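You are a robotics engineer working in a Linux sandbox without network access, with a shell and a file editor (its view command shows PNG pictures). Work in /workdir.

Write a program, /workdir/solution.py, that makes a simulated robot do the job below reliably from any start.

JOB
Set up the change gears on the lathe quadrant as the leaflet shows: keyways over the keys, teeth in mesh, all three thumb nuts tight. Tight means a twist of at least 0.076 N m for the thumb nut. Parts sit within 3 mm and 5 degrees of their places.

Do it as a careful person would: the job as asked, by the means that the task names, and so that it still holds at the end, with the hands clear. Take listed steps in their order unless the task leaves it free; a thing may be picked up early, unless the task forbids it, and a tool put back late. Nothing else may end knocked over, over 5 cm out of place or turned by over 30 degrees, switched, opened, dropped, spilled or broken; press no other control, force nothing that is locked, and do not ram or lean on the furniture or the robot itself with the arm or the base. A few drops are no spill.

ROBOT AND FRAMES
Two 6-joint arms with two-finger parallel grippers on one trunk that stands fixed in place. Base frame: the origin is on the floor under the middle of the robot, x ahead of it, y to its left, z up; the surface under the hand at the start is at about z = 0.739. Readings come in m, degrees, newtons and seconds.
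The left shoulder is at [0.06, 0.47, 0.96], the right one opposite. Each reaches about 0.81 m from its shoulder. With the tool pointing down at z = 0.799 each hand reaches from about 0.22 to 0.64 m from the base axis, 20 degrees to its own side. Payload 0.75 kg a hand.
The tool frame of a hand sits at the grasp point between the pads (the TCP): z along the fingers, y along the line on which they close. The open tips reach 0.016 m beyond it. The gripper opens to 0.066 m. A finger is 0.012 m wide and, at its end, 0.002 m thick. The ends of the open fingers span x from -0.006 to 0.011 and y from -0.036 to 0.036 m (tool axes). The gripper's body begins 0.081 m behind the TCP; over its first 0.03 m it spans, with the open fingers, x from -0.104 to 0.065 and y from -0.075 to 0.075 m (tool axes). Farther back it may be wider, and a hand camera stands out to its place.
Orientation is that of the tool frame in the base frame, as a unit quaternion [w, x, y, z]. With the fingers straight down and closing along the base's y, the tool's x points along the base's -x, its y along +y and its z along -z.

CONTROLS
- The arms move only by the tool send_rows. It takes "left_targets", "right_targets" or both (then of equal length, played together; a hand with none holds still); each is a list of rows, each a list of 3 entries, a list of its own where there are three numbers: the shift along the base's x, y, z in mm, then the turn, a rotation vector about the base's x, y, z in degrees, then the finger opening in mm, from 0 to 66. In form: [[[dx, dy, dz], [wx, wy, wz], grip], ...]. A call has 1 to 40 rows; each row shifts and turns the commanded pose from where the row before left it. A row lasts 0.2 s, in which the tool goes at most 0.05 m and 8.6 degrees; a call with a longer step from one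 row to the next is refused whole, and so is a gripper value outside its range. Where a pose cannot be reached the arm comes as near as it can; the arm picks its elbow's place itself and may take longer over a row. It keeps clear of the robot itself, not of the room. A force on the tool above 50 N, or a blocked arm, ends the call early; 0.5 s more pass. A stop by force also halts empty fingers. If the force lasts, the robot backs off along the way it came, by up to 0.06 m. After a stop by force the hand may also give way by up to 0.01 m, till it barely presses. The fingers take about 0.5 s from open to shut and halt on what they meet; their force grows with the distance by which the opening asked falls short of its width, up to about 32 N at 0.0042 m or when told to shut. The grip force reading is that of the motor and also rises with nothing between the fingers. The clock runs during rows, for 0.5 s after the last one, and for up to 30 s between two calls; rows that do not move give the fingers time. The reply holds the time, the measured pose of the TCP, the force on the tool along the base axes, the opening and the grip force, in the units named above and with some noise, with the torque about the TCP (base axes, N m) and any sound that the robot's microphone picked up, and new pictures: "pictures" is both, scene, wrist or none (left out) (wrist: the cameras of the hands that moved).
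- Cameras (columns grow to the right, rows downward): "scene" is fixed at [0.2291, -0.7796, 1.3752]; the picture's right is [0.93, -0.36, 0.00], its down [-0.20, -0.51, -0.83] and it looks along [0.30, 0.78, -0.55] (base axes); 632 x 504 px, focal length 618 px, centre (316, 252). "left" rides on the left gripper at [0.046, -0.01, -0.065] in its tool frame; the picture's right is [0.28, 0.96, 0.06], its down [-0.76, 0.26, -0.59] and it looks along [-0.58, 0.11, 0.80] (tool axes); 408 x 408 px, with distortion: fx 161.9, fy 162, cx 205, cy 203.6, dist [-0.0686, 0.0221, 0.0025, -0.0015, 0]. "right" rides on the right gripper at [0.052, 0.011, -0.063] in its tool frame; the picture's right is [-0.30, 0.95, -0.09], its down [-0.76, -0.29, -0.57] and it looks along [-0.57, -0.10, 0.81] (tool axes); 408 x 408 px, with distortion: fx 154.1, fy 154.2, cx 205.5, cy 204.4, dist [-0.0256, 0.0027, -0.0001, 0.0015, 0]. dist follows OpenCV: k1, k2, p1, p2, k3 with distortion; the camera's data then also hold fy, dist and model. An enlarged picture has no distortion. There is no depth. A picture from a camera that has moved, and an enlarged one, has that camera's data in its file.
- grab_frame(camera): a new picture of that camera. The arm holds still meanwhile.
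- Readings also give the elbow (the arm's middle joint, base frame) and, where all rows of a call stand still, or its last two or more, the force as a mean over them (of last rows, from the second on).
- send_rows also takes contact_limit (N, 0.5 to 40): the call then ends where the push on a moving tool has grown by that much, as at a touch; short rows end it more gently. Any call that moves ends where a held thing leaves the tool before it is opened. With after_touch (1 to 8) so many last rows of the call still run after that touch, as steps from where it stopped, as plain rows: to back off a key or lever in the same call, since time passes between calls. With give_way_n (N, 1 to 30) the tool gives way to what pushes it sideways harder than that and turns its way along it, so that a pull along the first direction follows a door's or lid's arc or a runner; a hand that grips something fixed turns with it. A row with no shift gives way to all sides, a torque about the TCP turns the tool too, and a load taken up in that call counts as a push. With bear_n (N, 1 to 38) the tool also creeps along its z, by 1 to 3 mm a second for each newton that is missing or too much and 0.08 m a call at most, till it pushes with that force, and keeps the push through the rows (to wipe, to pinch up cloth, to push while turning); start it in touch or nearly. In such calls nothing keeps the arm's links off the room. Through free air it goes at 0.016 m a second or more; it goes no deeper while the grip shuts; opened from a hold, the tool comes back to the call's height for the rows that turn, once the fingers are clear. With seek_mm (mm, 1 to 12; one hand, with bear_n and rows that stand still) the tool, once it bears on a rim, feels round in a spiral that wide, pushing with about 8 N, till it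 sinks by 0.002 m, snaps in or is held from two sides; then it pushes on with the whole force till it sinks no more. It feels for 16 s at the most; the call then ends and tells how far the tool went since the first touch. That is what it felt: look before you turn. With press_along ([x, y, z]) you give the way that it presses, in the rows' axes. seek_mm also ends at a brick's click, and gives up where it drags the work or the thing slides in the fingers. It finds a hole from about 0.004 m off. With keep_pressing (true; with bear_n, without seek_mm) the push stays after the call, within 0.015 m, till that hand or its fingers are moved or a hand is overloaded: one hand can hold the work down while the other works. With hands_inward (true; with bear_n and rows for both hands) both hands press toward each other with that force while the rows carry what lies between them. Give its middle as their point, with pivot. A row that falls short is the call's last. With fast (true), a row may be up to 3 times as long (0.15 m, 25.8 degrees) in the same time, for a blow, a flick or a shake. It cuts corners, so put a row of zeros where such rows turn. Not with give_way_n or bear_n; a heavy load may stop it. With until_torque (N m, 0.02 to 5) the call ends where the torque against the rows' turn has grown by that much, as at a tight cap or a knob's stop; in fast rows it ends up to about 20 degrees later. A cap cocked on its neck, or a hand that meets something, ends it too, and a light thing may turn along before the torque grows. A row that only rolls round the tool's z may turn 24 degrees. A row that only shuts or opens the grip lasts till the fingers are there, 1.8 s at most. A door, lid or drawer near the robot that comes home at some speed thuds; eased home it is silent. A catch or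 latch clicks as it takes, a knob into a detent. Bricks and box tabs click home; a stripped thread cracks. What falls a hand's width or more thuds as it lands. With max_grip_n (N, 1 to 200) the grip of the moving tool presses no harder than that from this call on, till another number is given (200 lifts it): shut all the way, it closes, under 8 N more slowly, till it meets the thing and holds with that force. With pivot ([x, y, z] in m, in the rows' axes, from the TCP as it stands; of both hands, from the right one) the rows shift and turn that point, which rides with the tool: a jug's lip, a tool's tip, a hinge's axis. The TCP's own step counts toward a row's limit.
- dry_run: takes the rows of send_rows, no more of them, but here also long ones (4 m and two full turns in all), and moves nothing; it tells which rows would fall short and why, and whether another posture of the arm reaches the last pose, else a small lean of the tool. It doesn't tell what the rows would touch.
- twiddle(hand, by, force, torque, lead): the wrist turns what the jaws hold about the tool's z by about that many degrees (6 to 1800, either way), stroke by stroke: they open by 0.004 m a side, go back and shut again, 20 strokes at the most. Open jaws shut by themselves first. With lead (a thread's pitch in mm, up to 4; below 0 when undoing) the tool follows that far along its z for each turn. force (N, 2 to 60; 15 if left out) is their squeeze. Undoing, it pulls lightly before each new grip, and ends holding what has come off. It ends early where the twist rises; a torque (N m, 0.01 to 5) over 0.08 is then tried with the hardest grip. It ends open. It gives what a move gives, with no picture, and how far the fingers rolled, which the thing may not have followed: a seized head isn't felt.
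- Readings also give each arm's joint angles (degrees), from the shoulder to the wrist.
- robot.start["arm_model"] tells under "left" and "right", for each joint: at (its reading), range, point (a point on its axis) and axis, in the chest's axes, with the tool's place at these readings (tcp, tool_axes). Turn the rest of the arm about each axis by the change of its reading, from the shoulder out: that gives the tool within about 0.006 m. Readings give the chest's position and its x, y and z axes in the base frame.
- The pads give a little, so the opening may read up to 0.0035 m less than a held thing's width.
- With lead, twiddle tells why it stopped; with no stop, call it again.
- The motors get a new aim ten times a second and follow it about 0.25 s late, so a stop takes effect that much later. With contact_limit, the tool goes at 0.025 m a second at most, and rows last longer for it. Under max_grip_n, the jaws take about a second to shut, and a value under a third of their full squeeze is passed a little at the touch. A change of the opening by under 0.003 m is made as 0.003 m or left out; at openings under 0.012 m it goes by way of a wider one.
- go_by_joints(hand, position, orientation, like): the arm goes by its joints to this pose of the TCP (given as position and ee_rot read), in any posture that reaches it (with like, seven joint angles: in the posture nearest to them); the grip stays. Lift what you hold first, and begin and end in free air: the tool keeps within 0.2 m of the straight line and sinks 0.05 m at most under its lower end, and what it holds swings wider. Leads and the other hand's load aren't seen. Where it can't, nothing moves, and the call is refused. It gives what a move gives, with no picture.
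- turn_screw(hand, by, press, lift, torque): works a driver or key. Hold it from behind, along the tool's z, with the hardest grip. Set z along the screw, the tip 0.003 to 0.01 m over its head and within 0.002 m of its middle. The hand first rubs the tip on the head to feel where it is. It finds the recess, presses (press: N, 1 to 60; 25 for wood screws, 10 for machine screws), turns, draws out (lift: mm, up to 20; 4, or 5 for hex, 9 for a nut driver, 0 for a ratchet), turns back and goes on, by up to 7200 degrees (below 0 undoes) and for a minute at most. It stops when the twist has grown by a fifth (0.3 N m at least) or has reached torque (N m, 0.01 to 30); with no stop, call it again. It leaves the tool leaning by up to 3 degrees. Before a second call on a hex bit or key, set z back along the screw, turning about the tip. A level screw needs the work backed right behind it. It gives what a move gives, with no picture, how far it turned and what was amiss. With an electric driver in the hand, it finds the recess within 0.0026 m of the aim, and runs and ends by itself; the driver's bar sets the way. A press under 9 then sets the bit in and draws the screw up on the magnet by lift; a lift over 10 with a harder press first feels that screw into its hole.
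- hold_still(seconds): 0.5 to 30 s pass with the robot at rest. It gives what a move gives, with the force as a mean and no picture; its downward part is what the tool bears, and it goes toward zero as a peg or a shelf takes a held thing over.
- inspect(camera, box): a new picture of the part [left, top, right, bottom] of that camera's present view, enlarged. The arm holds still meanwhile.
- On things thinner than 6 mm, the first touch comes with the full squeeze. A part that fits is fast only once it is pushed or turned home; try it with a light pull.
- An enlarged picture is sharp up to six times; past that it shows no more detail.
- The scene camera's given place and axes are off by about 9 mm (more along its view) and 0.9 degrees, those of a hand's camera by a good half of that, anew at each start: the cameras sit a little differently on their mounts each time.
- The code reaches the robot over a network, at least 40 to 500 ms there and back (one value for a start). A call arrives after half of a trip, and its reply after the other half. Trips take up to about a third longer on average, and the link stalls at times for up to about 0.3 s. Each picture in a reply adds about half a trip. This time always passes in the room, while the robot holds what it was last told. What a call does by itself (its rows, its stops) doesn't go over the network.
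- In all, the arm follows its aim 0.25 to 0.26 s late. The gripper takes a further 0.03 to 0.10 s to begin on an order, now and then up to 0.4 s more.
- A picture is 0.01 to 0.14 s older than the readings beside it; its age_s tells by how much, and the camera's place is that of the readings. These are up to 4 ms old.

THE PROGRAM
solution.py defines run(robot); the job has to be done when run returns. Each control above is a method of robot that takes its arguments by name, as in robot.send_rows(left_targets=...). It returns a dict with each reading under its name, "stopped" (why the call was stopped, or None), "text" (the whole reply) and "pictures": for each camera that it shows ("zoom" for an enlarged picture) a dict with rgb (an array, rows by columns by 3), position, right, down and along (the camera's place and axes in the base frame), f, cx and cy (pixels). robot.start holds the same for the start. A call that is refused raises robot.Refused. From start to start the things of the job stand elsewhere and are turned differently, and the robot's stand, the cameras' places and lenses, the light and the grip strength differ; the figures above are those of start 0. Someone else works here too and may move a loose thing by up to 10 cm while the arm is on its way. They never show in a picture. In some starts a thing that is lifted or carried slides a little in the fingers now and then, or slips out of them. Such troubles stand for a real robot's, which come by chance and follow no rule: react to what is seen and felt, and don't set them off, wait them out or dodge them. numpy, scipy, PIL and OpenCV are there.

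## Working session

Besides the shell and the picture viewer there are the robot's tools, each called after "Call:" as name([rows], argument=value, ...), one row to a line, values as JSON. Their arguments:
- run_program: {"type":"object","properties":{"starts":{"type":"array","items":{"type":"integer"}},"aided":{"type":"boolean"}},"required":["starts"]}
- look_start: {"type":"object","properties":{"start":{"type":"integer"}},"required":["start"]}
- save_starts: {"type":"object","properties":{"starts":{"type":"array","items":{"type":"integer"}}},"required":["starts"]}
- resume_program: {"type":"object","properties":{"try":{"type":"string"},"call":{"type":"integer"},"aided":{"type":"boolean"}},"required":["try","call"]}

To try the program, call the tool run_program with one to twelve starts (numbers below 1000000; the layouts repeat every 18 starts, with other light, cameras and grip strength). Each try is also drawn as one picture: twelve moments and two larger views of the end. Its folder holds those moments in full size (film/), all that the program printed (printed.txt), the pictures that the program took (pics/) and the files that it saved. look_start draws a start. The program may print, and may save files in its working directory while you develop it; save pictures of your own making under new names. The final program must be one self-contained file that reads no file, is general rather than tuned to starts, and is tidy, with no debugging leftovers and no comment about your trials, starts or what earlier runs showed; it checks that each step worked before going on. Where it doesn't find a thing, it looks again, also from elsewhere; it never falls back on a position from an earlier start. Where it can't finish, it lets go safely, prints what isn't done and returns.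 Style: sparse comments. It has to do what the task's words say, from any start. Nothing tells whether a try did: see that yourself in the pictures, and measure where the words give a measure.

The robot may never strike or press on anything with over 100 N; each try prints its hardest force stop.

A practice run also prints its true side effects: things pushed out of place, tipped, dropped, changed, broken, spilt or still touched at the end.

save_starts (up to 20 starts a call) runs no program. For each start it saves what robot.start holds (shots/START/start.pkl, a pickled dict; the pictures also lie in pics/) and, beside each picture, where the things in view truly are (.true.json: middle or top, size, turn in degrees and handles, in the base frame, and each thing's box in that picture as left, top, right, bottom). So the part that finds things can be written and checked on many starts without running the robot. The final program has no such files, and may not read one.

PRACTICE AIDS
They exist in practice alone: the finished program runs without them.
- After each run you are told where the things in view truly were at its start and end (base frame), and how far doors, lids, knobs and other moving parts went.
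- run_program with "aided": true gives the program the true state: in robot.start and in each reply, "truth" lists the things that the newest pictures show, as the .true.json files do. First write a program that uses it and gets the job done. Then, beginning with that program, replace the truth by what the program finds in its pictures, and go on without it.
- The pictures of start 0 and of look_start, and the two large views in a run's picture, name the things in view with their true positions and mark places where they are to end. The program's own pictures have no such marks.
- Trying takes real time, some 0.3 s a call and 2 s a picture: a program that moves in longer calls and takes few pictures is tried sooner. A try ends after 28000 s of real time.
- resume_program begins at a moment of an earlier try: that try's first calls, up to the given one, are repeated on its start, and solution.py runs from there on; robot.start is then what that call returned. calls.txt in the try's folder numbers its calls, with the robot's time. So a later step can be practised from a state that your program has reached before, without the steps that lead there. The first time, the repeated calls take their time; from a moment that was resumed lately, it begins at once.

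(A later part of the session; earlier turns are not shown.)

View /workdir/tmp/a.png

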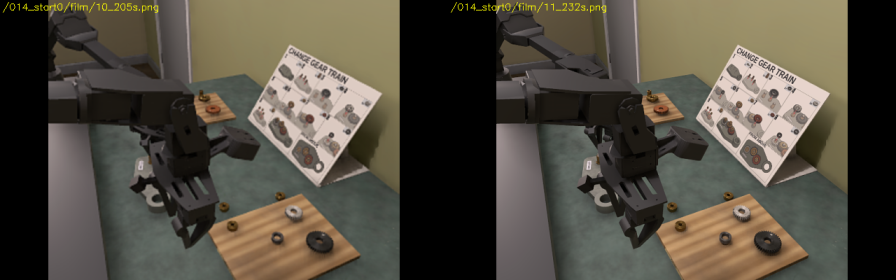

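View /workdir/runs/014_start0/film.png

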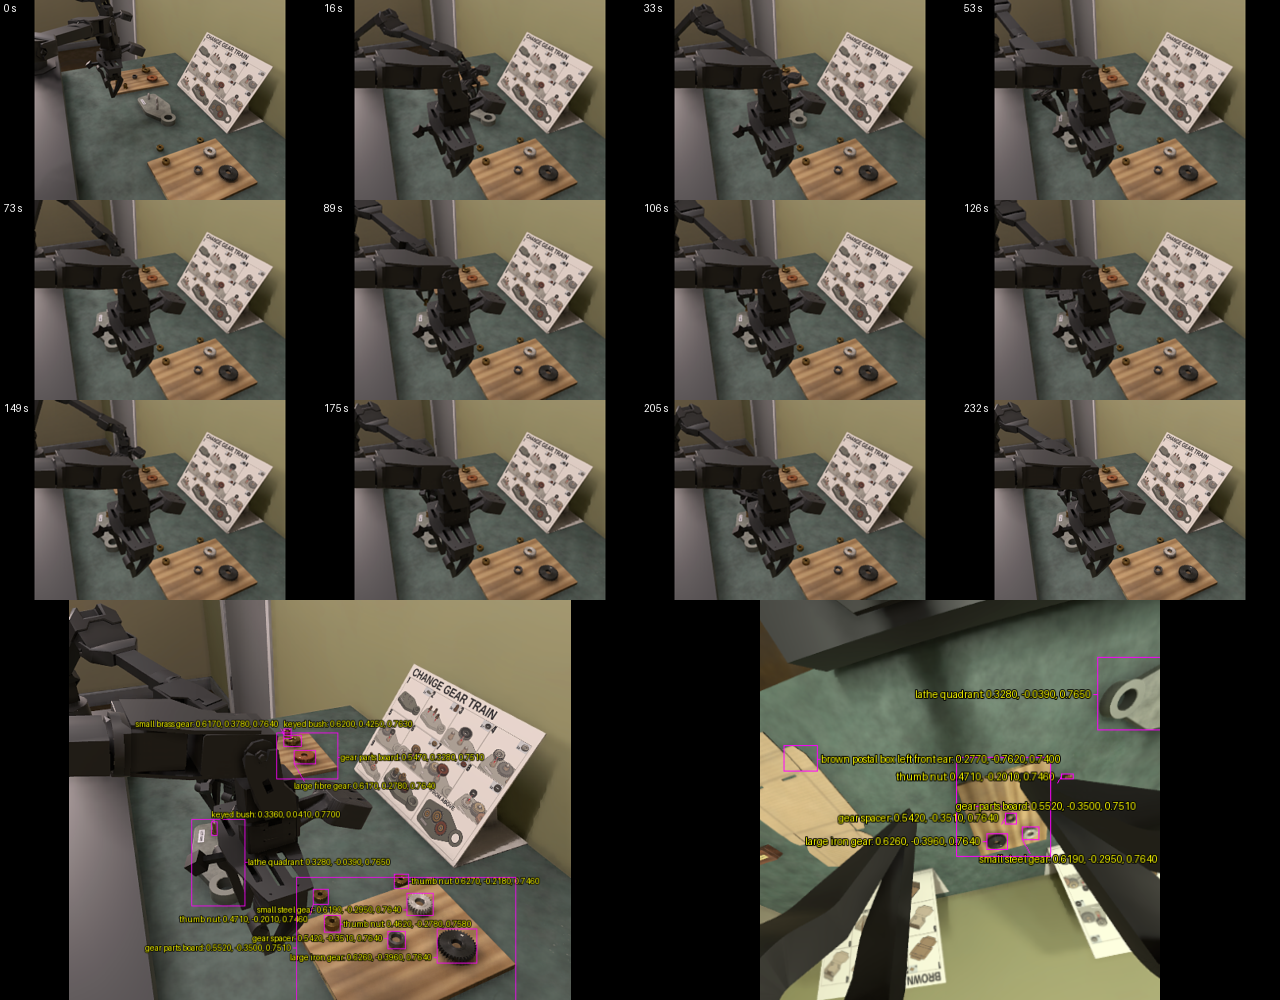

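```bash
cd /workdir && cat dev/x5.py | cut -c1-260; cat dev/x7.py | cut -c1-260
```

```text
#---
def run(robot):
    rb=Rec(robot); S=1.055; L=Arm(rb,'left'); R=Arm(rb,'right'); TR=robot.start['truth']; say(TR[0])
    try:
        R.swing(R.ori([300,-450,1000]))
        Q=tpose(TR[0]); c=apply(Q,S*(STUD[2]+26*Z)); G=at(L.ori(c,25),c)
        L.g=35; L.swing(up(G,60)); say(L.settle(up(G,30),1)); say(L.settle(G,.7)); L.look(); say('grip',L.grip(0,2)); L.look(); say(tp(L.tr('quadrant',c)))
        Q2=pose([330,-35,Q[2,3]],rot(-90*Z)); G2=Q2@inv(Q)@G
        for f in(.25,.5,.75,1): L.line(nudge(G,offset(G2,G)*f),v=6); say(tp(L.tr('quadrant',c)),L.F(),offset(L.P,nudge(G,offset(G2,G)*f)))
        L.settle(G2,1,3); L.grip(35); L.line(up(G2,80)); t=L.tr('quadrant',c); say(tp(t)); Q=tpose(t)
        for k,p in enumerate(([436,304],[465,350])):
            L.swing(L.ori([*p,850])); B=tpose(L.tr('bush',np.array(p))); L.swing(L.ori([*B[:2,3],850])); B=tpose(L.tr('bush',B[:3,3]))
            D=Q@pose(S*(STUD[k]+17*Z)); best=[]
            for a in list(range(-45,46,15))+list(range(135,226,15)):
                H=at(pose(R=rot(a*Z)@DOWN),[0,0,(12,6)[k]]); best.append((max(abs(L.solve(B@H)[5]),abs(L.solve(D@H)[5]))+abs(wrap(a,180)),a,H))
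            _,a,H=min(best,key=lambda b:b[0]); G=B@H; say('bush',a,_)
            L.g=36; L.swing(up(G,70)); say(L.settle(up(G,25),1)); say(L.settle(G,.6)); L.look(); say(tp(L.tr('bush',B[:3,3])))
            say('grip',L.grip(0,2)); say(tp(L.tr('bush',B[:3,3]))); L.line(up(G,80)); L.look(); t=L.tr('bush',B[:3,3]); say(tp(t),L.P[:3,3],rotvec(L.P[:3,:3]@G[:3,:3].T))
            G=D@H; L.swing(up(G,70)); L.settle(up(G,40),1); t=L.tr('bush',D[:3,3]); say(tp(t)); H2=inv(tpose(t))@L.P; say('inhand',offset(H2,H)); G=pose((D@H2)[:3,3],G)
            for z in(35,30,27,24,21,18,14,10,6,3,0,-2):
                e=L.settle(up(G,z),.5,10 if z>24 else 2); t=L.tr('bush',D[:3,3]); say(z,e,offset(tpose(t),D),t.get('tilt'),L.F(),L.r['left_opening'],[tp(t) for t in L.truth if 'quad' in t['name']])
            L.look(); L.grip(30); L.line(up(G,70)); t=L.tr('bush',D[:3,3]); say('end',offset(tpose(t),D),t.get('tilt')); Q=tpose(L.tr('quadrant',c)); L.look()
    finally: save()
#---
def run(robot):
    rb=Rec(robot); S=1.055; L,R=resume(rb,'014_start0 016_start0',453); p=np.array([345,60,0]); t=R.tr('nut',p); D=tpose(t)
    R.grip(36); R.line(up(R.P,20)); R.line(nudge(R.P,np.r_[-20,-40,30,0,0,0])); R.swing(R.ori([300,-450,1000])); R=L; R.g=36
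    def show(*a):
        t=R.tr('nut',D[:3,3]); qy=R.tr('quad',D[:3,3])['yaw']
        say(*a,'q6 %.1f lag %.1f'%(R.q[5],wrap(R.qc[5]-R.q[5])),offset(tpose(t),D)[[0,1,2,5]],offset(R.P,T)[:3],R.r['left_moment'][2],R.r['left_opening'],R.r['left_grasp_force'],[l for l in R.r['text'].split('\n') if not l.startswith(('left','right','chest','s
    try:
            stops=0
            for st in range(5):
                R.grip(36); T=at(R.ori(D[:3,3],0,140),tpose(t)[:3,3]+4*Z,0); R.swing(up(T,0 if st else 60)); R.settle(T,.6); R.grip(0,2); R.look(); show('grip')
                for j in range(5):
                    R.send([R.cmd@pose([0,0,1.25*a/360])@spin(a) for a in np.arange(1,9)*7.5],until_torque=[.04][stops]); t,qy=show(st); stops+=bool(R.r['stopped'])
                    if abs(qy+99)>25 or stops>0: break
                else: continue
                break
            R.send([R.cmd@spin(-30)]); show('back')
            def sh2():
                m=np.mean([rb.hold_still(seconds=.5)['left_moment'][2] for i in range(4)]); t=R.tr('nut',D[:3,3]); qy=[t['yaw'] for t in R.truth if 'quad' in t['name']][0]
                say('%.1f lag %.1f m %.2f rel %d q %d'%(R.q[5],wrap(R.qc[5]-R.q[5]),m,wrap(t['yaw']-qy),qy))
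            for j in range(30): R.send([R.cmd@spin(2)]); sh2()
            for j in range(14): R.send([R.cmd@spin(-2)]); sh2()
            R.grip(36); R.line(up(T,100)); R.swing(R.ori([300,450,1000]))
    finally: save()
```

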